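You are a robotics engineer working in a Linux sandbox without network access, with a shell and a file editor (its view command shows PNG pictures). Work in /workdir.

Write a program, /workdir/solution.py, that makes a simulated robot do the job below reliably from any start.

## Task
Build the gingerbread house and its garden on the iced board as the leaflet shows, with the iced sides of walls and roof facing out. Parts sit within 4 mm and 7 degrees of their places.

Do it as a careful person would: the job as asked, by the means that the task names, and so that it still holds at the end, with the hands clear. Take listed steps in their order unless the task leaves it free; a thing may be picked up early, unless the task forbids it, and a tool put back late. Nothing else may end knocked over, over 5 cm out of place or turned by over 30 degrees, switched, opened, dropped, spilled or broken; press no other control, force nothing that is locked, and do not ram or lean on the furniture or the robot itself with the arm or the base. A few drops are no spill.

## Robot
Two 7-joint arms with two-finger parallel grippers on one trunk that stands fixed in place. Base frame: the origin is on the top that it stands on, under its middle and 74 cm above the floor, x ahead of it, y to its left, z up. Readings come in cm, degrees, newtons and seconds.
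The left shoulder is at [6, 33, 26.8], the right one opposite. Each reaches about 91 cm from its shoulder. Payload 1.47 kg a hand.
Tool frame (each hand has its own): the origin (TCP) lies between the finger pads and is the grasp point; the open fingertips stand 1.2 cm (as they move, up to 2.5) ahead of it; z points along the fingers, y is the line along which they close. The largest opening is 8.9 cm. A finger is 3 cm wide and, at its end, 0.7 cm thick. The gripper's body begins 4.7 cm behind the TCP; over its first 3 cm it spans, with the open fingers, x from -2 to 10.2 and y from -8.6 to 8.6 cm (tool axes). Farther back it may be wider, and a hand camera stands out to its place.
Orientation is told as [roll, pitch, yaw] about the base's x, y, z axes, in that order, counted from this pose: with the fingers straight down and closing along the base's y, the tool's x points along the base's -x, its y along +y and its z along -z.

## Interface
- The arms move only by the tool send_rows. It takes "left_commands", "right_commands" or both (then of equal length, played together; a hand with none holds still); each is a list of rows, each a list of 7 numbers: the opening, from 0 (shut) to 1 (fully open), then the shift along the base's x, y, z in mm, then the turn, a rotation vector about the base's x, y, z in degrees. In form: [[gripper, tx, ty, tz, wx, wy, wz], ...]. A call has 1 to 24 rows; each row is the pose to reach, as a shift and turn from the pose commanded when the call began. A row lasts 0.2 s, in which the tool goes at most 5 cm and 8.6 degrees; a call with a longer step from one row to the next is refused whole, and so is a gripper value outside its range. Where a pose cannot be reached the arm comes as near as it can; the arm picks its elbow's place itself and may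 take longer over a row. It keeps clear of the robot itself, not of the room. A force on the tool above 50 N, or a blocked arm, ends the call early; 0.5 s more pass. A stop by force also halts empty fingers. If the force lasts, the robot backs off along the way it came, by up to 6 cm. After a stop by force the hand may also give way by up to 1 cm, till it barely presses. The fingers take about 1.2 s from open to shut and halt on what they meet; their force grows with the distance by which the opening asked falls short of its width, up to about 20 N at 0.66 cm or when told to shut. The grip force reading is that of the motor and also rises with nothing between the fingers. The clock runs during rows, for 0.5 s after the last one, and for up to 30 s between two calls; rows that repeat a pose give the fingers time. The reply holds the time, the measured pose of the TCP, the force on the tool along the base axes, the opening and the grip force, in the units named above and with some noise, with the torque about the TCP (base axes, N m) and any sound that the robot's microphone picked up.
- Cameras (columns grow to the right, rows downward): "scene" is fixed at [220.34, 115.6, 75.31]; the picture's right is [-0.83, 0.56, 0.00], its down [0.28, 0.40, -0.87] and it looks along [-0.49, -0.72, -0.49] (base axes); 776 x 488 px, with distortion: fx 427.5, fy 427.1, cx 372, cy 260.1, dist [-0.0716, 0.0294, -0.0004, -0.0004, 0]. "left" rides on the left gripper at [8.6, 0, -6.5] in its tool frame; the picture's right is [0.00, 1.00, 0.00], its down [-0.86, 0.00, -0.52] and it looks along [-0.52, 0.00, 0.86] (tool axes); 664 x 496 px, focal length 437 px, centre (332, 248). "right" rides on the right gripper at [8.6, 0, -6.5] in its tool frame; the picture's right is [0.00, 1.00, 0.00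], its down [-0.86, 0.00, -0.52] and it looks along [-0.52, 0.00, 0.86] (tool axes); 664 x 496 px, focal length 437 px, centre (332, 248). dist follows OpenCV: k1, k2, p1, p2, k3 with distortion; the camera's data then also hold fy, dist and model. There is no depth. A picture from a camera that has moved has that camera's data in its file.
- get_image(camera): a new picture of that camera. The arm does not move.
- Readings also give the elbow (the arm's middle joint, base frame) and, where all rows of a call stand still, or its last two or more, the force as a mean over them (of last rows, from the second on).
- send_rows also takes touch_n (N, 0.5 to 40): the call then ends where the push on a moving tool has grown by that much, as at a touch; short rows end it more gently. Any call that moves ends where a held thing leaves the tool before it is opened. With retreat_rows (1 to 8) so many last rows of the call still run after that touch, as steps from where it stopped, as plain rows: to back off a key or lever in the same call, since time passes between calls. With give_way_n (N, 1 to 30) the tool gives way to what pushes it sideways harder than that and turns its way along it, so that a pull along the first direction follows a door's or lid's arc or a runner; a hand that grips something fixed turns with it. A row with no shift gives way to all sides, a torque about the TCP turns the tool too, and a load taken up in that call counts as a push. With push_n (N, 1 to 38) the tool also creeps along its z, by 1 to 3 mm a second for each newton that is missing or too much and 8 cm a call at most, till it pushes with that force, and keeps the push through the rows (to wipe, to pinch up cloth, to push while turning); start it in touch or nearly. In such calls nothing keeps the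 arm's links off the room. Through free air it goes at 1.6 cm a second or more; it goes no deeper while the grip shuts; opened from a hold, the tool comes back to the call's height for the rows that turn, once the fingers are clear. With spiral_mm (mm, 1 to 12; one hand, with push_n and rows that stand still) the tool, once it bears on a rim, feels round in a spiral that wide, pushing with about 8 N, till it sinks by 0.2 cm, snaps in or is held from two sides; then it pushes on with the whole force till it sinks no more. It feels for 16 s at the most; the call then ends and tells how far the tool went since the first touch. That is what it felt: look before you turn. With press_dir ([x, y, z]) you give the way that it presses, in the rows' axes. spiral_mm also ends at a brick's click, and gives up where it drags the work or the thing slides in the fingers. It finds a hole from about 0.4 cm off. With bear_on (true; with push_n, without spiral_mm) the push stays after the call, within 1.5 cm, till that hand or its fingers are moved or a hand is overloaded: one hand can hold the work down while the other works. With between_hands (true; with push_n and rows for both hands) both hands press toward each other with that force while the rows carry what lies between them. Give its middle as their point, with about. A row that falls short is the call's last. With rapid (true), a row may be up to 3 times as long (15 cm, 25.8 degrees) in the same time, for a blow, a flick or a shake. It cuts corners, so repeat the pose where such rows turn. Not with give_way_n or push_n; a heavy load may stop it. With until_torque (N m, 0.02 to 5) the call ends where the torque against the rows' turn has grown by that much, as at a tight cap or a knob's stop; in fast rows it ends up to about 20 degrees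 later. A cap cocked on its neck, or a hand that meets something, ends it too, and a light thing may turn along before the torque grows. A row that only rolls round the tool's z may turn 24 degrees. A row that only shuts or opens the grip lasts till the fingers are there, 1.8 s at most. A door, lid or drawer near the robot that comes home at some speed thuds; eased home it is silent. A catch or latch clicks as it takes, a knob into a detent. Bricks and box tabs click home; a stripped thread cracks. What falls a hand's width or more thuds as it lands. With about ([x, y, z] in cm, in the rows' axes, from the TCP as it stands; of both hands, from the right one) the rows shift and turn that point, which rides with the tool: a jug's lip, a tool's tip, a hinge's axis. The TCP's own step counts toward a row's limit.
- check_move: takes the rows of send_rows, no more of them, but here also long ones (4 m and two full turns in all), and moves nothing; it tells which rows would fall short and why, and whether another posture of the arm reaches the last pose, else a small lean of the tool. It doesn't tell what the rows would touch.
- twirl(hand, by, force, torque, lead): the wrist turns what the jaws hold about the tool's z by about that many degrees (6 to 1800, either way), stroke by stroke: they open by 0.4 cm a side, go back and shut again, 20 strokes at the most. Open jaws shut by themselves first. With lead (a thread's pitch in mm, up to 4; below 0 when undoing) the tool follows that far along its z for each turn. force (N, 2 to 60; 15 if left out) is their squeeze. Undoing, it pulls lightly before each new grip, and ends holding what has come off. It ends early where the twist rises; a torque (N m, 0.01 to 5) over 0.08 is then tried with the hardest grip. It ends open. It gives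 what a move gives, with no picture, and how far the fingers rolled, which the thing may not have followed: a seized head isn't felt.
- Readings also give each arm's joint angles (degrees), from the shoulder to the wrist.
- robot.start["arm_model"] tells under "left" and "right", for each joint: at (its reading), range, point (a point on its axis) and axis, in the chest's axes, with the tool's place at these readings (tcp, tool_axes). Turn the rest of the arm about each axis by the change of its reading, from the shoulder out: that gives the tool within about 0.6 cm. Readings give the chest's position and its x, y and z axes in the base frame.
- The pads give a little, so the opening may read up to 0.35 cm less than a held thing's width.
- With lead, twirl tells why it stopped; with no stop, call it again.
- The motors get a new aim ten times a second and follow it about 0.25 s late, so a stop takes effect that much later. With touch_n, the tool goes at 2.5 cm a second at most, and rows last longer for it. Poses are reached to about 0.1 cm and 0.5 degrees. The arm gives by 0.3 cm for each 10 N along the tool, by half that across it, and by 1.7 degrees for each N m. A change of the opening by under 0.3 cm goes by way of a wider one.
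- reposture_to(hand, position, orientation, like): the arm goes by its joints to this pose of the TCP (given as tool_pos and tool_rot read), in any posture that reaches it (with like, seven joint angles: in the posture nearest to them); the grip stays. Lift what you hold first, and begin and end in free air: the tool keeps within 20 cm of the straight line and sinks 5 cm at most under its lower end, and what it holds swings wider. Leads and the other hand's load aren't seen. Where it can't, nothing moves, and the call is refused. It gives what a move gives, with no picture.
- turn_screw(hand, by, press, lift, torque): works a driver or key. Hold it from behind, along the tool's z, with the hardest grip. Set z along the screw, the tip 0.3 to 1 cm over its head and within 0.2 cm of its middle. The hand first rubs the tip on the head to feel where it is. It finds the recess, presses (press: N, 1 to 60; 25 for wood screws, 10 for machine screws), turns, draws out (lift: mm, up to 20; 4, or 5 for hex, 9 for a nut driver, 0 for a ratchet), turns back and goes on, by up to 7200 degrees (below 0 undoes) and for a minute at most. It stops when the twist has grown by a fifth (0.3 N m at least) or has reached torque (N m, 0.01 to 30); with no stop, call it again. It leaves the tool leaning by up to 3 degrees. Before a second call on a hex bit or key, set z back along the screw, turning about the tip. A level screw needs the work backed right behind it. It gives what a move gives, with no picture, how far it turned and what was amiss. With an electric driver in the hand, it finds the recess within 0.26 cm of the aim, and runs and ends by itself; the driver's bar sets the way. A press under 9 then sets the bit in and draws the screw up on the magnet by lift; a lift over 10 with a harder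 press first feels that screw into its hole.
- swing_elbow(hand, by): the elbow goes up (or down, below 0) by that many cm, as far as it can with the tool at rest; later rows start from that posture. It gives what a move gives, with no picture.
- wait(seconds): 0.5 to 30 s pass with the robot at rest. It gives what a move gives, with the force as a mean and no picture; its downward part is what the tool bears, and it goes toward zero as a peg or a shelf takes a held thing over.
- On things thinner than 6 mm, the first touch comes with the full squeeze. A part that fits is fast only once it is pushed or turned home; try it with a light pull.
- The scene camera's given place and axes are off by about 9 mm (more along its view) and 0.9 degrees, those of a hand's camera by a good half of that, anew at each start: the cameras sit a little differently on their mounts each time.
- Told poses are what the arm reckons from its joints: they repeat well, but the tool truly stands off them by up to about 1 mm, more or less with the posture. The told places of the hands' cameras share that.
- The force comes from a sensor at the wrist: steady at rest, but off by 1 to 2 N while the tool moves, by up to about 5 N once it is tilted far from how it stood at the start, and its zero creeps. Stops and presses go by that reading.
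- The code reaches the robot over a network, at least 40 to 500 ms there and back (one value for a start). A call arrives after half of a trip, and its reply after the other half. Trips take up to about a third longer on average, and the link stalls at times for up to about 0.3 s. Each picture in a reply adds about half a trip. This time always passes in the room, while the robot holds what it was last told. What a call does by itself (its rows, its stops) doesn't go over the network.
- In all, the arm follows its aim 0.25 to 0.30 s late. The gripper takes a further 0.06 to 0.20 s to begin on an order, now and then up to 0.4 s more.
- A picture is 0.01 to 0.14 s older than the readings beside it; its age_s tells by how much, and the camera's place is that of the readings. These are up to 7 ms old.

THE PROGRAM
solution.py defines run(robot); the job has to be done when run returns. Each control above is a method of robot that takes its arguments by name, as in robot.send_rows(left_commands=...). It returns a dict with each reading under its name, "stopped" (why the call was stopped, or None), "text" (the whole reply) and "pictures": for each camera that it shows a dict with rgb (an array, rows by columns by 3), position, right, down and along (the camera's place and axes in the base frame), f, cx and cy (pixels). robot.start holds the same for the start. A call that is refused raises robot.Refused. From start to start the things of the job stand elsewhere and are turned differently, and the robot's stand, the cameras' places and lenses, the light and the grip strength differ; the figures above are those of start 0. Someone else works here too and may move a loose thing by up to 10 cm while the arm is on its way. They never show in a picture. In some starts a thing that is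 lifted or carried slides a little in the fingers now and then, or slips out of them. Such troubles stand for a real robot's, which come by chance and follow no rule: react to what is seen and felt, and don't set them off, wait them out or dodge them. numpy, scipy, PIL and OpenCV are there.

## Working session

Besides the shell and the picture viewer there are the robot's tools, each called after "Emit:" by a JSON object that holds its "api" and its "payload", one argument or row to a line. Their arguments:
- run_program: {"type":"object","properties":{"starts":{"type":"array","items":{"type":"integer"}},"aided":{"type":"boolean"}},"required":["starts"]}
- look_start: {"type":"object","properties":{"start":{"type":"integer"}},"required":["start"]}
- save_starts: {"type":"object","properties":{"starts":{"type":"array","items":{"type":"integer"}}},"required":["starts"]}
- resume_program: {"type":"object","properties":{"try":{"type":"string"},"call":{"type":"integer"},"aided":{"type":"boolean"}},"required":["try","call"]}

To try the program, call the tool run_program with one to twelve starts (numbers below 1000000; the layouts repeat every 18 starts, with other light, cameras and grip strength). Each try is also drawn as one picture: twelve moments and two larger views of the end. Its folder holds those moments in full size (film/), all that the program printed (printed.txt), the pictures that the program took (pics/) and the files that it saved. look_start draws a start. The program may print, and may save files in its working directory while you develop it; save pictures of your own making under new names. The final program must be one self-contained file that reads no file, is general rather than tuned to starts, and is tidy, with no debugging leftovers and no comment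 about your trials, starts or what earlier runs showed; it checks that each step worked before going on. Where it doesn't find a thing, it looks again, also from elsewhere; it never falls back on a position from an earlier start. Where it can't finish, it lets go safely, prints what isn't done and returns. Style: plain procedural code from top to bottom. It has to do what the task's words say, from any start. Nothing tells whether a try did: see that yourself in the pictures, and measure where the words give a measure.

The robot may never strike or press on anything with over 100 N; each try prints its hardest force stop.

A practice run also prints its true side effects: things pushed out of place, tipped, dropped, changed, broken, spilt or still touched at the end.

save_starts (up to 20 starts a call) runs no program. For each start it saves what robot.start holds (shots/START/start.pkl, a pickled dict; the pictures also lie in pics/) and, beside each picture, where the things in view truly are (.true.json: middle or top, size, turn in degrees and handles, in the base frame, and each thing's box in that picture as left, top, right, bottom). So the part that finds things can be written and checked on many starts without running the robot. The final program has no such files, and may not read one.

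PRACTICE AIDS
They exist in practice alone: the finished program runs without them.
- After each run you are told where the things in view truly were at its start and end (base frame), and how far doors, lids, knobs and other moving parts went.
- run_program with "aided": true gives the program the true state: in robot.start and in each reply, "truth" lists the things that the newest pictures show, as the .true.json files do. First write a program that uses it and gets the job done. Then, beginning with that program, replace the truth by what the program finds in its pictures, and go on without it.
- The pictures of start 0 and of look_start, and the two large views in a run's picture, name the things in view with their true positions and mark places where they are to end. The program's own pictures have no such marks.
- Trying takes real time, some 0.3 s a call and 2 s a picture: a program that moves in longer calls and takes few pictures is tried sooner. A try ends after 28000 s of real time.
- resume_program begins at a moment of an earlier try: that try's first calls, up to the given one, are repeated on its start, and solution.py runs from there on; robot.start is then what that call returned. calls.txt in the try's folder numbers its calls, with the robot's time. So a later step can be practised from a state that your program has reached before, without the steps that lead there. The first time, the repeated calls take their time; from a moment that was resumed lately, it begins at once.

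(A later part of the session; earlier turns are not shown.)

```bash
cd /workdir && cat src/f_handling.py
```

```text
# ---------------------------------------------------------------- taking a part

def steady_squeeze(job, arm):
    readings = [arm.squeeze]
    for _ in range(2):
        pause(job)
        readings.append(arm.squeeze)
    return np.mean(readings)


def holding(job, arm):
    return arm.gap > arm.held_width - 0.35 and (arm.squeeze > 1.0 or steady_squeeze(job, arm) > 0.5)


def closings(kind, width):
    """For each go at gripping: how far the opening asked falls short of the part, and what squeeze is enough."""
    feelers = [(-0.16, np.inf), (-0.08, np.inf)]
    if kind == "cane":
        return [(0.45, 3.0)] * 2
    if width < 0.65:
        return feelers + list(zip(np.linspace(0.01, 0.025, 36), np.linspace(1.9, 0.3, 36).clip(1.1)))
    if width < 1.3:
        return feelers + list(zip(np.linspace(0.06, 0.09, 10), np.linspace(2.2, 1.3, 10)))
    return [(0.18, 2.5), (0.22, 2.5), (0.26, 1.5)]


def grip(job, move):
    """Closes the fingers just enough to hold a part. True if they hold it.

    Where one finger meets a thin part well before the other, the gripper may give its full squeeze,
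    which breaks a cookie. So it closes in several goes, and gives way to each push from the side.
    """
    arm, part, hold = move.arm, move.part, move.hold
    tool, centred = where(part) @ hold.tool, not in_slot(part)
    most = np.inf if part.kind == "cane" else 10
    for k, (short_by, enough) in enumerate(closings(part.kind, hold.width)):
        if not centred:
            line_up(job, arm, tool, point_of(inverse(hold.tool), 1.5 * Z), [tool[:3, 1]])
            pause(job)
        untouched = arm.force
        set_gap(job, arm, hold.width - short_by)
        push = (arm.force - untouched) @ tool[:3, 1]
        centred = abs(push) < 0.9 or not in_slot(part)
        if not centred:
            tool = tool @ shift(y=0.05 * np.sign(push))
        elif enough - 0.6 < arm.squeeze < most and enough < steady_squeeze(job, arm) < most:
            return abs(arm.gap - hold.width) < 0.3
        set_gap(job, arm, max(move.gap - 0.07 * (k % 5), hold.width + 0.5))
    return False


def still_there(job, view, part):
    """Refines the record of a part from a view just above it. False if it is no longer there."""
    if part.base is not None:
        fit_deck(job, [view], part.base)
    if in_slot(part):
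        seen = agreement(job, [view], [part], 4)
        return seen.share > 0.4 or seen.sought < 15
    before = where(part)
    if hole_under(job, part):
        seen = fit_in_hole(job, [view], part)
    else:
        seen = fit(job, [view], part, (0.3, 0.3, 0.005, 0.02, 0.02, 5 * ("gumdrop" not in part.kind)), (10, 6, 4, 3))
    return seen.share > 0.45 and close_to(before, where(part), 0.6, 12, part.shape.middle)


def reach_round(job, move):
    """Brings the open fingers down round a part, looking on the way that it is still there."""
    arm, part, hold = move.arm, move.part, move.hold
    glide(job, arm, backed_off(where(part) @ hold.tool, 6), gap=move.gap + 2, rest=1)
    if not still_there(job, take_picture(job, arm), part):
        return False
    tool = where(part) @ hold.tool
    glide(job, arm, backed_off(tool, 5), gap=move.gap, rest=1)
    if glide(job, arm, backed_off(tool, 0.6), step=0.35, touch_n=4):
        glide(job, arm, tool, step=0.12, touch_n=3)
    if not close_to(where(arm), tool, 0.25, 2):
        return False
    if stands_in_deck(part):
        return True
    seen = agreement(job, [take_picture(job, arm)], [part], 4)
    return seen.share > 0.18 or seen.sought < 15


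def take(job, move):
    """Picks up a part and lifts it clear. True if the hand then holds it."""
    arm, part, hold = move.arm, move.part, move.hold
    make_way_for(job, arm, move.first + move.last)
    if not travel(job, arm, move.first[0]):
        return False
    if not (reach_round(job, move) and grip(job, move)):
        set_gap(job, arm, max(arm.asked_gap, move.gap))
        glide(job, arm, tool_at(arm, move.first[0]))
        part.lost = True
        return False
    planned, pads = inverse(hold.tool), hold.tool[:3, 3]
    way_out = where(part)[:3, 2] if where(part)[2, 2] > 0.95 else Z
    offset = difference(planned, inverse(where(arm)) @ where(part), pads)
    part.base, part.local, part.place = arm, nudged(planned, offset * (1, 0, 1, 0, 1, 0), pads), None
    arm.held_width = hold.width
    glide(job, arm, *(pose(height * way_out) @ where(arm) for height in (0.7, 1.5, 6)), step=1.2)
    return True


# ---------------------------------------------------------------- placing a part

def watch(job, move):
    """Brings the other hand's camera to where it sees the held part from its flat side."""
    arm, part = move.arm, move.part
    hand = SimpleNamespace(shape=hand_shape(round(arm.gap, 1)), base=arm, local=np.eye(4))

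    def worth(eye):
        facing = abs(eye[:3, 2] @ where(arm)[:3, 1])
        return 16 * min(share_in_sight(job, eye, part, [hand]), 0.3) + 12 * min(facing, 0.8)

    arm.bound_for = move.last
    view = look_at(job, other_arm(job, arm), middle_of(part) - 3 * Z, (29, 23, 38, 48), (55, 45, 65), worth)
    arm.bound_for = []
    return view


def measure_hold(job, views, part):
    """Finds how a part sits in the fingers. It is taken to have slid only where that fits clearly better."""
    axes, known, pads = where(part.base)[:3, :3], where(part), point_of(inverse(part.local), Z)
    across = 0 if part.kind in ("chimney", "tree tip") else 0.05    # the fingers' play, where it matters
    plain = fit(job, views, part, (0.12, across, 0.05, 0, 0.7, 0), (6, 4, 3), axes=axes)
    best, least = part.local, plain.count + 6
    slid = search(evidence(job, views, part), part.shape, [known], (0.8, 0, 0.8, 0, 12, 0), axes)[0][1]
    for start in (known, slid):
        note_pose(part, start, part.base)
        result = fit(job, views, part, (0.16, across, 0.16, 0, 6, 0), (10, 6, 4, 3), axes=axes, pivot=pads)
        if result.count > least and result.share > max(plain.share + 0.1, 0.5):
            best, least = part.local, result.count + 3
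    part.local = best


def aim(job, move, views):
    """Measures the place and how the part sits in the fingers. Gives the tool's pose at the place."""
    base = job.large[move.spot.base]
    fit_deck(job, views[:1], base)
    for view in views[1:]:
        align(job, view, base)
    measure_hold(job, views, move.part)
    return where(base) @ move.target @ inverse(move.part.local)


def next_try(tool, held, missed):
    """Where the place most likely is, given the measured pose of the tool and those at which the part met the rim."""
    offsets = np.array(list(product(np.linspace(-0.3, 0.3, 31), repeat=2)))
    chance = (1 + (offsets ** 2).sum(1) / 0.11 ** 2) ** -2
    for miss in missed:
        chance *= 1 - 0.8 * np.exp(-((offsets - difference(tool, miss, held[:3, 3])[:2]) ** 2).sum(1) / 0.055 ** 2)
    return shift(*offsets[np.argmax(chance)]) @ tool


def meets_side(job, arm):
    """Whether the held part meets the side of a hole when it is moved a little across."""
    here = where(arm)
    met = not glide(job, arm, here @ shift(y=0.4), step=0.06, touch_n=1.2)
    glide(job, arm, here)
    return met


def push_home(job, move, tool):
    """Lowers the part into its place until it bears. True if it went in, False if it met the rim.

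    A cane's rounded end finds the hole if it is pushed again.
    """
    arm, lift, rounded = move.arm, move.spot.lift, move.part.kind == "cane"
    glide(job, arm, shift(z=move.hover) @ tool)
    if not glide(job, arm, shift(z=lift + 0.5) @ tool, step=0.4, touch_n=3):
        return False
    line_up(job, arm, shift(z=lift + 0.25) @ tool, move.part.local[:3, 3], [X, Y])
    for force in (1.2, 2.0, 3.0) + (3.0,) * rounded:
        glide(job, arm, at_height(where(arm), tool[2, 3] - 0.15), step=0.1, touch_n=force)
        to_go = where(arm)[2, 3] - tool[2, 3]
        if to_go < 0.2 or (to_go > lift - 0.35 and (force > 2.5 or not rounded)):
            break
    return to_go < 0.3 or (rounded and to_go < lift - 0.45 and meets_side(job, arm))


def insert(job, move, views):
    """Fits the held part into its place, measuring anew from above after each miss. True once it is in."""
    arm, part, above, doubted, missed = move.arm, move.part, where(move.arm), None, []
    for _ in range(24):
        tool, held = aim(job, move, views), part.local
        if room_for_hand(job, part, tool, move.hold.width)[1] < -0.15:
            return False
        if not push_home(job, move, next_try(tool, held, missed)):
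            missed.append(where(arm))
        elif holding(job, arm):
            seen = aim(job, move, look_anew(job, views)) if doubted is None else doubted
            part.local, doubted = held, tool
            if close_to(seen @ held, tool @ held, 0.35, 5, part.shape.middle):
                return True
        glide(job, arm, at_height(where(arm), tool[2, 3] + move.hover), above, step=1.2)
        if not holding(job, arm):
            return False
        views = look_anew(job, views)
    return False


def put(job, move):
    """Carries the held part to its place, fits it and lets go. True if it went home."""
    arm, part, home = move.arm, move.part, False
    make_way_for(job, arm, move.last)
    if holding(job, arm) and travel(job, arm, move.last[0]) and holding(job, arm):
        views = [view for view in (watch(job, move), take_picture(job, arm))[::-1] if view is not None]
        home = insert(job, move, views)
    if home:
        set_gap(job, arm, move.release)
        part.base = job.large[move.spot.base]
        part.local = min(move.spot.poses, key=lambda frame: sum(apart(frame, move.target)))
        glide(job, arm, backed_off(where(arm), 2.5), step=0.3)
        glide(job, arm, backed_off(where(arm), 5))
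        move.views = look_anew(job, views)
    elif not holding(job, arm):
        note_pose(part, resting(part.shape, middle_of(part), turn(X, 90), 0), None)
        part.lost = True
    make_way_for(job, arm)
    return home
```

```bash
cd /workdir && cat src/a_geometry.py src/b_arms.py
```

```text
"""Builds the gingerbread house and its garden on the iced board.

Lengths are in cm and angles in degrees; a pose is a 4 x 4 matrix. In its own frame a part
stands upright on the origin, with x along its width and its iced side toward -y. The board
and the racks have x along their length and their front toward -y.
"""
from functools import lru_cache
from itertools import product
from types import SimpleNamespace

import cv2
import numpy as np
from scipy.spatial import ConvexHull, cKDTree
from scipy.spatial.transform import Rotation


# ---------------------------------------------------------------- poses

X, Y, Z = np.eye(3)


def unit(v):
    v = np.asarray(v, float)
    return v / np.maximum(np.linalg.norm(v, axis=-1, keepdims=True), 1e-12)


def pose(place=(0, 0, 0), axes=np.eye(3)):
    result = np.zeros(np.shape(axes)[:-2] + (4, 4))
    result[..., :3, :3], result[..., :3, 3], result[..., 3, 3] = axes, place, 1
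    return result


def shift(x=0.0, y=0.0, z=0.0):
    return pose((x, y, z))


def at_height(frame, height):
    return shift(z=height - frame[2, 3]) @ frame


def spin(axis, degrees):
    """Rotation matrices about one or many unit axes by one or many angles."""
    cross = np.cross(np.eye(3), np.asarray(axis, float)[..., None, :])
    angle = np.radians(degrees)[..., None, None]
    return np.eye(3) + np.sin(angle) * cross + (1 - np.cos(angle)) * (cross @ cross)


def turn(axis, degrees):
    return pose(axes=spin(axis, degrees))


def inverse(frame):
    return pose(-frame[:3, :3].T @ frame[:3, 3], frame[:3, :3].T)


def carry(frames, points):
    """The points of a frame (or of each of many frames) in the outer frame."""
    return np.asarray(points) @ np.swapaxes(frames[..., :3, :3], -1, -2) + frames[..., None, :3, 3]


def point_of(frame, point):
    return frame[:3, :3] @ np.asarray(point, float) + frame[:3, 3]


def nudged(frame, change, pivot=(0, 0, 0)):
    """The pose shifted by change[:3] and turned by change[3:] about its own point pivot."""
    axes = Rotation.from_rotvec(np.radians(change[..., 3:])).as_matrix() @ frame[:3, :3]
    return pose(point_of(frame, pivot) + change[..., :3] - axes @ np.asarray(pivot, float), axes)


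def difference(start, end, pivot=(0, 0, 0)):
    """The change with which nudged() leads from start to end."""
    turning = Rotation.from_matrix(end[:3, :3] @ start[:3, :3].T).as_rotvec(degrees=True)
    return np.r_[point_of(end, pivot) - point_of(start, pivot), turning]


def apart(start, end, pivot=(0, 0, 0)):
    """The distance and the angle between two poses."""
    change = difference(start, end, pivot)
    return np.linalg.norm(change[:3]), np.linalg.norm(change[3:])


def close_to(start, end, distance, angle, pivot=(0, 0, 0)):
    return all(np.array(apart(start, end, pivot)) <= (distance, angle))


def angle_about(axis, start, end):
    """The angle about the axis that turns start toward end."""
    sine = (np.cross(start, end) * axis).sum(-1)
    cosine = (start * end).sum(-1) - (start * axis).sum(-1) * (end * axis).sum(-1)
    return np.degrees(np.arctan2(sine, cosine))


# ---------------------------------------------------------------- the kit

COMPASS = unit([way for way in product((-1, 0, 1), repeat=3) if any(way)])


def box(xs, ys, zs):
    return np.array(list(product(xs, ys, zs)), float)


def plate(thickness, *outlines):
    """Convex pieces of a flat part, from their outlines in x and z."""
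    return [np.array([(x, y, z) for x, z in outline for y in (-thickness / 2, thickness / 2)])
            for outline in outlines]


def mirrored(outline):
    return [(-x, z) for x, z in outline]


def whole(half):
    return half + mirrored(half)


def pair(outline):
    return outline, mirrored(outline)


def ring(radius, z=0.0, count=20):
    angles = np.arange(count) * 2 * np.pi / count
    return np.c_[radius * np.cos(angles), radius * np.sin(angles), np.full(count, z)]


def skin(corners, spacing):
    """Points that cover the surface of a convex piece."""
    points = [corners]
    for a, b, c in corners[ConvexHull(corners).simplices]:
        n = int(1.5 * max(np.linalg.norm([a - b, b - c, c - a], axis=1)) / spacing) + 1
        i, j = np.triu_indices(n + 1)
        points.append(a + np.outer(i / n, b - a) + np.outer(1 - j / n, c - a))
    points = np.vstack(points)
    return np.vstack([corners, points[np.unique(np.round(points / spacing), axis=0, return_index=True)[1]]])


def facets(pieces, count=500):
    """Points spread evenly over the outside of the pieces, each with its normal and its colour."""
    triangles, normals, colours = [], [], []
    for piece in pieces:
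        hull = ConvexHull(piece.corners)
        triangles += list(piece.corners[hull.simplices])
        normals += list(hull.equations[:, :3])
        colours += [piece.colour] * len(hull.simplices)
    a, b, c = np.swapaxes(triangles, 0, 1)
    areas = np.cumsum(np.linalg.norm(np.cross(b - a, c - a), axis=1))
    steps = np.arange(count) + 0.5
    k = np.searchsorted(areas, steps / count * areas[-1])
    u, v = np.sqrt(steps * 0.7549 % 1)[:, None], (steps * 0.5698 % 1)[:, None]
    points, normals = a[k] + u * (b[k] - a[k] + v * (c[k] - b[k])), np.array(normals)[k]
    outside = np.all([depth_in(piece, points + 0.03 * normals) < 0 for piece in pieces], axis=0)
    return SimpleNamespace(points=points[outside], normals=normals[outside], colours=np.array(colours)[k][outside])


def depth_in(piece, points):
    """How deep the points lie in a convex piece; below zero outside."""
    return -(points @ piece.bounds[:, :3].T + piece.bounds[:, 3]).max(1)


def shape(**coloured_pieces):
    """A rigid shape made of convex pieces, listed by their colours."""
    pieces = []
    for colour, corner_sets in coloured_pieces.items():
        for corners in corner_sets:
            planes = np.unique(np.round(ConvexHull(corners).equations, 4), axis=0)
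            bounds = np.r_[planes, np.c_[COMPASS, -(corners @ COMPASS.T).max(0)]]
            pieces.append(SimpleNamespace(colour=colour, corners=corners, planes=planes, bounds=bounds))
    corners = np.vstack([piece.corners for piece in pieces])
    low, high = corners.min(0), corners.max(0)
    spacing = max(0.35, (high - low).max() / 28)
    return SimpleNamespace(pieces=pieces, corners=corners, low=low, high=high, middle=(low + high) / 2,
                           skin=np.vstack([skin(piece.corners, spacing) for piece in pieces]), facets=facets(pieces))


def gable(*lower_outlines):
    return plate(0.7, *lower_outlines, whole([(6.2, 5.5), (5.94, 6.22), (0, 11.2)]),
                 *pair([(5.94, 6.22), (6.25, 5.3), (7.05, 6.3), (6.45, 6.83)]))


def cane_pieces():
    radius, bend, height = 0.48, 1.03, 6.6
    rings = [carry(shift(bend, 0, height) @ turn(Y, angle) @ shift(-bend), ring(radius, count=12))
             for angle in np.linspace(0, 192, 9)]
    shaft = np.vstack([ring(radius - 0.12), ring(radius, 0.15), ring(radius, height)])
    return [shaft] + [np.vstack(ends) for ends in zip(rings, rings[1:])]


DECKS = ("board", "house rack", "garden rack")
DECK = 1.8          # height of the board and of the racks
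SLOT_FLOOR = 0.6    # height of the bottom of their slots
PITCH = 40.0        # slope of the roof
LEAFLET_SHEET = shift(z=0.5) @ turn(X, -30)

SHAPES = {
    "trunk": shape(dark=[box((-13, 4.3), (-5, 5), (0, 10)), box((-4, 2), (-2.5, 2.5), (10, 100)),
                         box((-60, -15), (-150, 150), (0, 150))]),   # with the unseen room behind it
    "room": shape(dark=[box((-150, 150), (42, 100), (0, 150))]),     # the unseen room behind the leaflet
    "clutter": shape(dark=[box((-60, -17), (-15, 15), (0, 16))]),   # whatever stands beyond the house rack
    "board": shape(white=[box((-13, 13), (-10, 10), (0, DECK))]),
    "house rack": shape(wood=[box((-14, 14), (-11.5, 11.5), (0, DECK))]),
    "garden rack": shape(wood=[box((-13.5, 13.5), (-11.5, 11.5), (0, DECK))]),
    "leaflet": shape(white=[carry(LEAFLET_SHEET, box((-21.5, 21.5), (-0.5, 1), (-0.5, 30.5))),
                            np.r_[box((-18, 18), (2, 21), (0,)), box((-18, 18), (12,), (20,))]]),
    "back gable": shape(brown=gable(whole([(5, 0), (5, 4.75)]), whole([(5, 4.75), (6.25, 5.3), (6.2, 5.5)]))),
    "front gable": shape(brown=gable(*pair([(1.3, 0), (5, 0), (5, 4.75), (1.3, 4.75)]),
                                     *pair([(1.3, 4.75), (5, 4.75), (6.25, 5.3), (6.2, 5.5), (0.8, 5.5)]))),
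    "wall": shape(brown=plate(0.7, whole([(3.4, 0), (3.4, 6.4)]))),
    "roof": shape(brown=plate(0.7, whole([(5.5, 0), (5.5, 7.6)]))),
    "door": shape(red=plate(0.7, whole([(1.3, 0), (1.3, 4.4), (0.75, 5.2)]))),
    "chimney": shape(brown=plate(2.4, *pair([(0, 1.13), (1.35, 0), (1.8, 0), (1.8, 3.6), (0, 3.6)])),
                     white=plate(2.6, whole([(1.9, 3.6), (1.9, 4.0), (1.8, 4.1)]))),
    "tree foot": shape(green=plate(0.6, whole([(1.2, 0), (1.2, 1.3)]), whole([(2.33, 1.3), (1.45, 3.15)]),
                                   whole([(1.82, 3.15), (1.58, 3.65)]),
                                   *pair([(0.35, 3.65), (1.58, 3.65), (1.07, 4.7), (0.35, 4.7)]),
                                   *pair([(0.35, 4.7), (1.33, 4.7), (0.7, 6.0), (0.38, 6.0)]))),
    "tree tip": shape(green=plate(0.6, *pair([(0.35, 0), (2.35, 0), (1.45, 1.9), (0.35, 1.9)]),
                                  *pair([(0.35, 1.9), (1.82, 1.9), (1.58, 2.4), (0.35, 2.4)]),
                                  whole([(1.58, 2.4), (1.07, 3.42)]), whole([(1.35, 3.42), (0.03, 6.25)]))),
    "cane": shape(candy=cane_pieces()),
}
GUMDROP = np.vstack([ring(0.8), ring(0.9, 0.12), ring(0.9, 2.1), ring(0.75, 2.6), ring(0.42, 2.9)])
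SHAPES["purple gumdrop"], SHAPES["orange gumdrop"] = shape(purple=[GUMDROP]), shape(orange=[GUMDROP])

# The board's slots (x, y, length along x, length along y) and round holes (x, y, diameter).
SLOTS = [(0, 7.75, 10.1, 0.8), (0, -0.55, 10.1, 0.8), (-4.65, 3.6, 0.8, 6.9), (4.65, 3.6, 0.8, 6.9),
         (1.8, -2.7, 0.8, 2.7), (-9.5, -4.4, 2.5, 0.7), (9.5, -4.4, 2.5, 0.7)]
HOLES = [(-10.2, 5.6, 1.03), (10.2, 5.6, 1.03)] + [(x, -7.7, 1.9) for x in (-5.4, -1.8, 1.8, 5.4)]
CUTS = shape(brown=[box((x - w / 2, x + w / 2), (y - d / 2, y + d / 2), (DECK - 0.02, DECK))
                    for x, y, w, d in SLOTS + [(*hole, hole[2]) for hole in HOLES]])

# What each rack is cut to hold, and where.
PACKED = {
    "house rack": [("back gable", -7, 9, SLOT_FLOOR), ("front gable", -7, 1.5, SLOT_FLOOR),
                   ("wall", -7, -6.5, SLOT_FLOOR), ("wall", 7, -6.5, SLOT_FLOOR),
                   ("roof", 7, 1.5, SLOT_FLOOR), ("roof", 7, 9, SLOT_FLOOR)],
    "garden rack": [("door", 3.5, 2, SLOT_FLOOR),
                    ("tree foot", -9.5, 2.5, SLOT_FLOOR), ("tree foot", -3, 2.5, SLOT_FLOOR),
                    ("tree tip", -9.5, 8.5, SLOT_FLOOR), ("tree tip", -3, 8.5, SLOT_FLOOR),
                    ("purple gumdrop", -9, -6.5, DECK), ("orange gumdrop", -3, -6.5, DECK),
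                    ("purple gumdrop", 3, -6.5, DECK), ("orange gumdrop", 9, -6.5, DECK)],
}
CANE_HOLES = {"garden rack": [(9.5, 8.5, 1.03), (4, 8.5, 1.03)], "board": HOLES[:2]}
FREE_SPOTS = [("garden rack", (9.5, 1, DECK)), ("house rack", (0, -2.5, DECK)), ("garden rack", (-4, 0, DECK))]


def add_thing(job, kind, local, base=None):
    thing = SimpleNamespace(kind=kind, shape=SHAPES[kind], base=base, local=local, place=None, lost=False,
                            failed_holds=[])
    job.things.append(thing)
    return thing


def where(thing):
    """The pose of a thing or a tool in the base frame."""
    return thing.local if thing.base is None else where(thing.base) @ thing.local


def middle_of(thing):
    return point_of(where(thing), thing.shape.middle)


def note_pose(thing, frame, base):
    """Records where a thing is, and what it moves along with."""
    thing.base, thing.local = base, frame if base is None else inverse(where(base)) @ frame


def in_hand(part):
    return hasattr(part.base, "hand")


def things_on(job, base):
    return [thing for thing in job.things if thing.base is base]


def things_but(job, *left_out):
    return [thing for thing in job.things if all(thing is not other for other in left_out)]


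# ---------------------------------------------------------------- the arms

DOWN = turn(Y, 180)     # the tool's axes at roll, pitch and yaw zero
FULL_GAP = 8.88


def load_arm(start, hand):
    """An arm's joints and tool as they lie with all joint readings at zero, and its camera."""
    model = start["arm_model"][hand]
    chest = pose(start["chest position"], np.transpose(start["chest axes"]))
    frame, axes, points = chest, [], []
    for axis, point, angle in zip(unit(model["axis"]), np.array(model["point"]), model["at"]):
        axes.append(frame[:3, :3] @ axis)
        points.append(point_of(frame, point))
        frame = frame @ pose(point) @ turn(axis, -angle) @ pose(-point)
    tool = pose(model["tcp"], Rotation.from_matrix(np.transpose(model["tool_axes"])).as_matrix())
    return SimpleNamespace(hand=hand, axes=unit(axes), points=np.array(points), zero_tool=frame @ tool,
                           limits=np.array(model["range"]), base=None, bound_for=[], swing=0, asked_gap=FULL_GAP,
                           mount=inverse(chest @ tool) @ told_camera(start["pictures"][hand]), mount_error=np.eye(4))


def told_camera(picture):
    axes = np.transpose([picture["right"], picture["down"], picture["along"]])
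    return pose(picture["position"], Rotation.from_matrix(axes).as_matrix())


def link_frames(arm, postures):
    """For many postures: how each of the seven links has moved from zero, and the tool's pose."""
    frames = [np.tile(np.eye(4), (len(postures), 1, 1))]
    for axis, point, angles in zip(arm.axes, arm.points, np.transpose(postures)):
        joint = frames[0].copy()
        joint[:, :3, :3] = spin(axis, angles)
        joint[:, :3, 3] = point - joint[:, :3, :3] @ point
        frames.append(frames[-1] @ joint)
    return frames[1:] + [frames[-1] @ arm.zero_tool]


def tool_at(arm, posture):
    return link_frames(arm, [posture])[-1][0]


def wrist_freedom(postures):
    """How many degrees the wrist is from its singular posture, near which the robot finds no way."""
    return np.hypot(np.abs(postures[..., 4]) - 85, postures[..., 5] + 8)


def postures_for(arm, tool):
    """The postures that reach a pose, found in closed form for a sweep of the last joint."""
    axes, (shoulder, elbow, wrist, flange) = arm.axes, arm.points[[0, 3, 5, 6]]
    moved = tool @ inverse(arm.zero_tool)
    q7 = np.arange(-166.0, 167.0, 2.0)
    hand = moved[:3, :3] @ spin(axes[6], -q7)
    reach = point_of(moved, flange) + hand @ (wrist - flange) - shoulder
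    upper, fore = elbow - shoulder, wrist - elbow
    cosine = ((reach ** 2).sum(1) - upper @ upper - fore @ fore) / (2 * np.linalg.norm(upper) * np.linalg.norm(fore))
    within = np.abs(cosine) < 0.95
    if not within.any():
        return np.zeros((0, 7))
    q7, hand, reach = q7[within], hand[within], unit(reach[within])
< truncated lines 338-363 >
... postures):
    """Low for postures with the elbow up and the joints away from their ends."""
    postures = np.atleast_2d(postures)
    elbow_height = carry(link_frames(arm, postures)[2], arm.points[3:4])[:, 0, 2]
    middle, width = np.array([(0, 0, 0, 110, 0, 75, 0), (110, 70, 50, 70, 90, 70, 170)])
    return ((((postures - middle) / width) ** 2).sum(1) + (np.maximum(48 - elbow_height, 0) / 8) ** 2
            + 3 * (postures[:, 0] < arm.swing))


# ---------------------------------------------------------------- room to move

ARMS_APART = 4.0    # the robot keeps about this much room between its arms
HAND_BODY = [np.r_[box((-2.2, 2.2), (-5.2, 5.2), (-4.7,)), box((-3.6, 3.6), (-4.5, 4.5), (-15,))],
             box((-5.6, -3.2), (-2.2, 2.2), (-11.5, -7.6)), box((7.2, 10.9), (-1.4, 1.4), (-9.6, -6.1)),
             np.r_[box((3,), (-0.6, 0.6), (-12.7, -11.2)), box((8,), (-0.6, 0.6), (-9.5, -8))]]


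def fingertip(gap):
    """How far the fingertips stand ahead of the TCP; the fingers swing on links."""
    return np.sqrt(5.47 ** 2 - (gap / 2 - 0.94) ** 2) - 2.97


def finger_pieces(gap):
    tip, half = fingertip(gap), gap / 2
    one = [box((-1.5, 1.5), (half, half + 0.7), (tip - 3.75, tip)),
           box((-0.9, 0.9), (half + 0.7, half + 1.35), (tip - 5, tip - 0.8)),
           np.r_[box((-1.4, 1.4), (half + 0.2, half + 1.5), (tip - 3.9,)), box((-1.4, 1.4), (1.3, 2.7), (-4.7,))],
           np.r_[box((-0.7, 0.7), (half + 1.4,), (tip - 3.9, tip - 5)),
                 box((-0.7, 0.7), (5.45 + 0.37 * gap,), (-3.4 - 0.3 * gap, -5 - 0.3 * gap))]]
    return one + [piece * (1, -1, 1) for piece in one]


@lru_cache(maxsize=None)
def hand_balls(gap):
    """The gripper with its camera as balls in the tool frame: x, y, z, radius."""
    fingers = np.vstack([skin(piece, 0.55) for piece in finger_pieces(gap)])
    body = np.vstack([skin(piece, 1.0) for piece in HAND_BODY])
    return np.r_[np.c_[fingers, np.zeros(len(fingers))], np.c_[body, np.full(len(body), 0.3)]]


def carry_balls(frames, balls):
    centres = carry(np.asarray(frames), balls[:, :3]).reshape(-1, 3)
    return np.c_[centres, np.resize(balls[:, 3], len(centres))]


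def chain(start, end, radius):
    return np.c_[np.linspace(start, end, 6), np.full(6, radius)]


def link_balls(arm, postures):
    """Balls round the column, the upper arm, the forearm and the wrist, with the motors at their sides."""
    frames = link_frames(arm, postures)
    shoulder, elbow, wrist, flange = arm.points[[0, 3, 5, 6]]
    outward = np.sign(shoulder[1]) * Y
    return [chain(shoulder * (1, 1, 0), shoulder, 6.5),
            np.r_[carry_balls(frames[1], chain(shoulder, shoulder - 6.7 * outward + 8 * Z, 5)),
                  carry_balls(frames[2], chain(shoulder + 10 * Z, elbow, 5)),
                  carry_balls(frames[2], chain(elbow, elbow + 7 * outward, 5))],
            carry_balls(frames[3], chain(wrist - 25 * Z, wrist, 5)),
            carry_balls(frames[5], np.r_[chain(wrist - 4 * Y, wrist + 4 * Y, 5.5), chain(flange - 11 * Z, flange, 5)])]


def free_swing(job, arm):
    """How far outward the first joint can turn before the motor inside the shoulder comes near anything."""
    shoulder = arm.points[0]
    for angle in range(20, -180, -5):
        motor = shoulder + spin(arm.axes[0], angle) @ (-7.5 * np.sign(shoulder[1]) * Y)
        if clearance(np.r_[motor, 5][None], job.things) < 0.5:
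            break
    return angle + 10


def clearance(balls, things, table=True, enough=3.0):
    """The least distance of the balls from the things and the table, up to what is enough."""
    least = min(enough, (balls[:, 2] - balls[:, 3]).min()) if table else enough
    for thing in things:
        frame = where(thing)
        near = balls[balls[:, 2] - balls[:, 3] < carry(frame, thing.shape.corners)[:, 2].max() + least]
        local = carry(inverse(frame), near[:, :3])
        inside = np.maximum(thing.shape.low - local, local - thing.shape.high).max(1) - near[:, 3] < least
        if inside.any():
            for piece in thing.shape.pieces:
                least = min(least, (-depth_in(piece, local[inside]) - near[inside, 3]).min())
    return least


def ball_gap(some, others):
    return min((cKDTree(others[others[:, 3] == radius, :3]).query(some[:, :3])[0] - some[:, 3]).min() - radius
               for radius in np.unique(others[:, 3]))


def part_balls(part, frame):
    return np.c_[carry(frame, part.shape.skin), np.zeros(len(part.shape.skin))]


def other_arm(job, arm):
    return job.arms[arm is job.arms[0]]


def arm_clearance(job, arm, postures, other_postures):
    """The room that the links have toward the things, the hand toward its column, and all toward the other arm."""
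    other, coarse = other_arm(job, arm), hand_balls(FULL_GAP)[::25] + (0, 0, 0, 1)
    column, upper, fore, wrist = link_balls(arm, postures)
    hand = carry_balls(link_frames(arm, postures)[-1], coarse)
    others = link_balls(other, other_postures or [other.posture])
    others = others + [carry_balls(link_frames(other, other_postures)[-1], coarse)] if other_postures else others[:1]
    return min(clearance(np.r_[upper, fore, wrist], things_but(job, *things_on(job, arm))),
               ball_gap(np.r_[hand, wrist], column),
               ball_gap(np.r_[hand, wrist, fore, upper], np.vstack(others)) - ARMS_APART)


def claimed(arm):
    """The postures that an arm is in or bound for."""
    return [arm.posture] + arm.bound_for


def moving_clearance(job, arm, postures):
    """The room that the hand with its load has, that the links have, and that the hand can spare toward the trunk."""
    held = things_on(job, arm)
    balls = np.vstack([hand_balls(round(arm.gap, 1))[::3]] + [part_balls(part, part.local)[::3] for part in held])
    hand, wrist = carry_balls(link_frames(arm, postures)[-1], balls), link_balls(arm, postures)[-1]
    return np.array([clearance(hand, things_but(job, *held)),
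                     arm_clearance(job, arm, postures, [other_arm(job, arm).posture]),
                     clearance(np.r_[hand, wrist] + (0, 0, 0, 3), [job.trunk], table=False)])


def best_posture(job, arm, tool, near=None, with_other=True):
    """A comfortable posture for a pose that keeps the links clear, or None."""
    postures = postures_for(arm, tool)
    if not len(postures):
        return None
    cost = awkwardness(arm, postures)
    usable = cost < 9
    if near is not None:
        cost = cost + (((postures - near) / 150) ** 2).sum(1)
    for posture in postures[usable][np.argsort(cost[usable])][:40:5]:
        if arm_clearance(job, arm, [posture], claimed(other_arm(job, arm)) if with_other else []) > 1.0:
            return posture
    return None


def joint_path(start, end):
    return np.linspace(start, end, int(np.abs((end - start) * (1, 1, 1, 1, 0.6, 0.6, 0.3)).max() / 1.5) + 2)


def raised(arm, posture, height):
    """A like posture with the tool at least that high, drawn in as far as it has to be."""
    tool = tool_at(arm, posture)
    tool[2, 3] = max(tool[2, 3], height)
    inward = unit((arm.points[0] - tool[:3, 3]) * (1, 1, 0))
    for drawn_in in (0, 4, 8, 14, -6):
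        postures = postures_for(arm, pose(inward * drawn_in) @ tool)
        if len(postures):
            nearest = postures[np.argmin(((postures - posture) ** 2).sum(1))]
            if np.abs(nearest - posture).max() < 70:
                return nearest
    return posture


def join_up(arm, trees, leg_is_clear):
    """Grows two trees of routes by random steps until they meet. Gives the route from root to root, or None."""
    def nearest(tree, posture):
        return min(tree, key=lambda route: np.abs(route[-1] - posture)[:6].sum())

    random, start, goal = np.random.default_rng(0), trees[0][0][0], trees[1][0][0]
    for k in range(300):
        toward = start + (goal - start) * random.uniform(size=7) + random.normal(size=7) * min(5 + k / 4, 25)
        route = nearest(trees[k % 2], toward)
        step = np.clip(np.clip(toward, route[-1] - 30, route[-1] + 30), arm.limits[:, 0] + 8, arm.limits[:, 1] - 8)
        if leg_is_clear(route[-1], step):
            trees[k % 2].append(route + [step])
            there, back = (nearest(tree, step) for tree in trees)
            if leg_is_clear(there[-1], back[-1]):
                return there[1:] + back[::-1]
    return None


def plan_route(job, arm, goal):
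    """Postures that lead to the goal with the joints turning evenly between them, or None."""
    start, known = arm.posture, {}
    at_start, at_goal = (np.minimum(moving_clearance(job, arm, [end]) - 0.3, 1.5) for end in (start, goal))
    on_the_way = 1.5, max(min(at_start[1], at_goal[1]), 0.3), min(at_start[2], at_goal[2])

    def leg_is_clear(a, b):
        key, path = a.tobytes() + b.tobytes(), joint_path(a, b)
        if key not in known:
            at_ends = [room for room, end in ((at_start, start), (at_goal, goal)) if a is end or b is end]
            known[key] = (all(wrist_freedom(path) > min(25, wrist_freedom(a) - 1))
                          and all(moving_clearance(job, arm, path) > np.min([on_the_way, *at_ends], axis=0)))
        return known[key]

    if at_goal[1] < -0.3:
        return None
    if leg_is_clear(start, goal):
        return [goal]
    trees = [[start]], [[goal]]
    for height in (17, 22, 29, 36, 44):
        first, middle, last = (raised(arm, q, height) for q in (start, (start + goal) / 2, goal))
        bent = [[first, (first + last) / 2 + (0, 0, 0, 0, 0, bend, 0), last] for bend in (45, -45)
                if wrist_freedom(joint_path(first, last)).min() < 25]
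        for via in ([middle], [first], [last], [first, last], [first, middle, last], *bent):
            if all(leg_is_clear(a, b) for a, b in zip([start] + via, via + [goal])):
                return via + [goal]
        trees[0].extend([[start, first]] * leg_is_clear(start, first))
        trees[1].extend([[goal, last]] * leg_is_clear(last, goal))
    return join_up(arm, trees, leg_is_clear)


# ---------------------------------------------------------------- moving

PARKING = [(24, 19, 12), (31, 25, 10), (37, 25, 10), (41, 12, 12), (28, 4, 16)]     # ahead, out and up from a shoulder


def note_readings(job, reply):
    for arm in job.arms:
        angles = Rotation.from_euler("xyz", reply[arm.hand + "_tool_rot"], degrees=True)
        arm.local = pose(reply[arm.hand + "_tool_pos"], angles.as_matrix()) @ DOWN
        arm.posture = np.array(reply[arm.hand + "_joint angles"], float)
        arm.gap = reply[arm.hand + "_finger_gap"]
        arm.squeeze = reply[arm.hand + "_grasp_force"]
        arm.force = np.array(reply[arm.hand + "_wrist_force"], float)
    job.stopped = bool(reply["stopped"])
    return not job.stopped


def glide(job, arm, *goals, gap=None, step=2.5, turn_step=6.0, rest=0, **options):
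    """Moves the tool in straight lines through the goals. False if it was stopped on the way."""
    arm.asked_gap = arm.asked_gap if gap is None else gap
    tools = [where(arm)]
    for goal in goals:
        start = tools[-1]
        count = int(max(np.array(apart(start, goal)) / (step, turn_step))) + 1
        tools += [nudged(start, difference(start, goal) * k / count) for k in range(1, count + 1)]
    tools = tools[1:] + tools[-1:] * rest
    for first in range(0, len(tools), 24):
        if not close_to(where(arm), tools[first], 4.9, 8.5):
            return False
        opening = float(np.clip(arm.asked_gap / FULL_GAP, 0, 1))
        rows = [[opening] + (difference(where(arm), tool) * (10, 10, 10, 1, 1, 1)).tolist()
                for tool in tools[first:first + 24]]
        if not note_readings(job, job.robot.send_rows(**{arm.hand + "_commands": rows}, **options)):
            return False
    return True


def pause(job):
    note_readings(job, job.robot.wait(seconds=0.5))


def set_gap(job, arm, gap):
    glide(job, arm, gap=gap, rest=1)


def line_up(job, arm, tool, point, ways):
    """Makes a point of the tool frame meet its goal exactly along these ways; the arm moves in steps, so it retries."""
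    for tolerance in np.linspace(0.015, 0.04, 8) * len(ways):
        glide(job, arm, tool, step=0.3, touch_n=3)
        if np.linalg.norm(ways @ difference(where(arm), tool, point)[:3]) < tolerance:
            return


def bulges(arm, posture):
    """Whether the even way into a posture strays so far from a straight one that the robot might take another."""
    path = link_frames(arm, np.linspace(arm.posture, posture, 13))[-1][:, :3, 3]
    line = np.linspace(path[0], path[-1], 13)
    return np.linalg.norm(path - line, axis=1).max() > 9 or line[:, 2].min() - path[:, 2].min() > 2.5


def reposture(job, arm, posture, halvings=2):
    """Turns the joints evenly into a posture, in shorter legs where the robot won't go in one."""
    tool, halves = tool_at(arm, posture), ((arm.posture + posture) / 2, posture)
    if bulges(arm, posture) and halvings > -2:
        return all(reposture(job, arm, end, halvings - 1) for end in halves)
    angles = Rotation.from_matrix((tool @ DOWN)[:3, :3]).as_euler("xyz", degrees=True)
    try:
        note_readings(job, job.robot.reposture_to(hand=arm.hand, position=tool[:3, 3].tolist(),
                                                  orientation=angles.tolist(), like=posture.tolist()))
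    except job.robot.Refused:
        if halvings > 0:
            return all(reposture(job, arm, end, halvings - 1) for end in halves)
        glide(job, arm, *link_frames(arm, np.linspace(arm.posture, posture, 4)[1:])[-1], touch_n=8)
    return close_to(where(arm), tool, 1.0, 4.0) and np.abs(arm.posture - posture).max() < 30


def travel(job, arm, goal):
    """Takes the arm through free air into a posture, planning anew if it strays. False if it can't get there."""
    for _ in range(3):
        route = plan_route(job, arm, goal)
        if route is None:
            return False
        for posture in route:
            if not reposture(job, arm, posture):
                break
        arrived = close_to(where(arm), tool_at(arm, goal), 1.0, 4.0)
        if arrived or job.stopped:
            return arrived
    return False


def park(job, arm):
    """Puts an arm high up in front of its own shoulder, out of the other's way."""
    side = np.sign(arm.points[0, 1])
    clear = arm_clearance(job, arm, [arm.posture], claimed(other_arm(job, arm))) > 0.7
    for offset, yaw in product(PARKING, (-90, 0, 90, 180)):
        spot = arm.points[0] + np.multiply(offset, (1, side, 1))
        if clear and np.linalg.norm(where(arm)[:3, 3] - spot) < 3:
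            return
        posture = best_posture(job, arm, pose(spot) @ turn(Z, side * yaw) @ DOWN, arm.posture)
        if posture is not None and posture[0] > arm.swing and travel(job, arm, posture):
            return


def make_way_for(job, arm, postures=()):
    """Parks the other arm, clear of this one and of the postures that it is bound for."""
    arm.bound_for = list(postures)
    park(job, other_arm(job, arm))
    arm.bound_for = []
```

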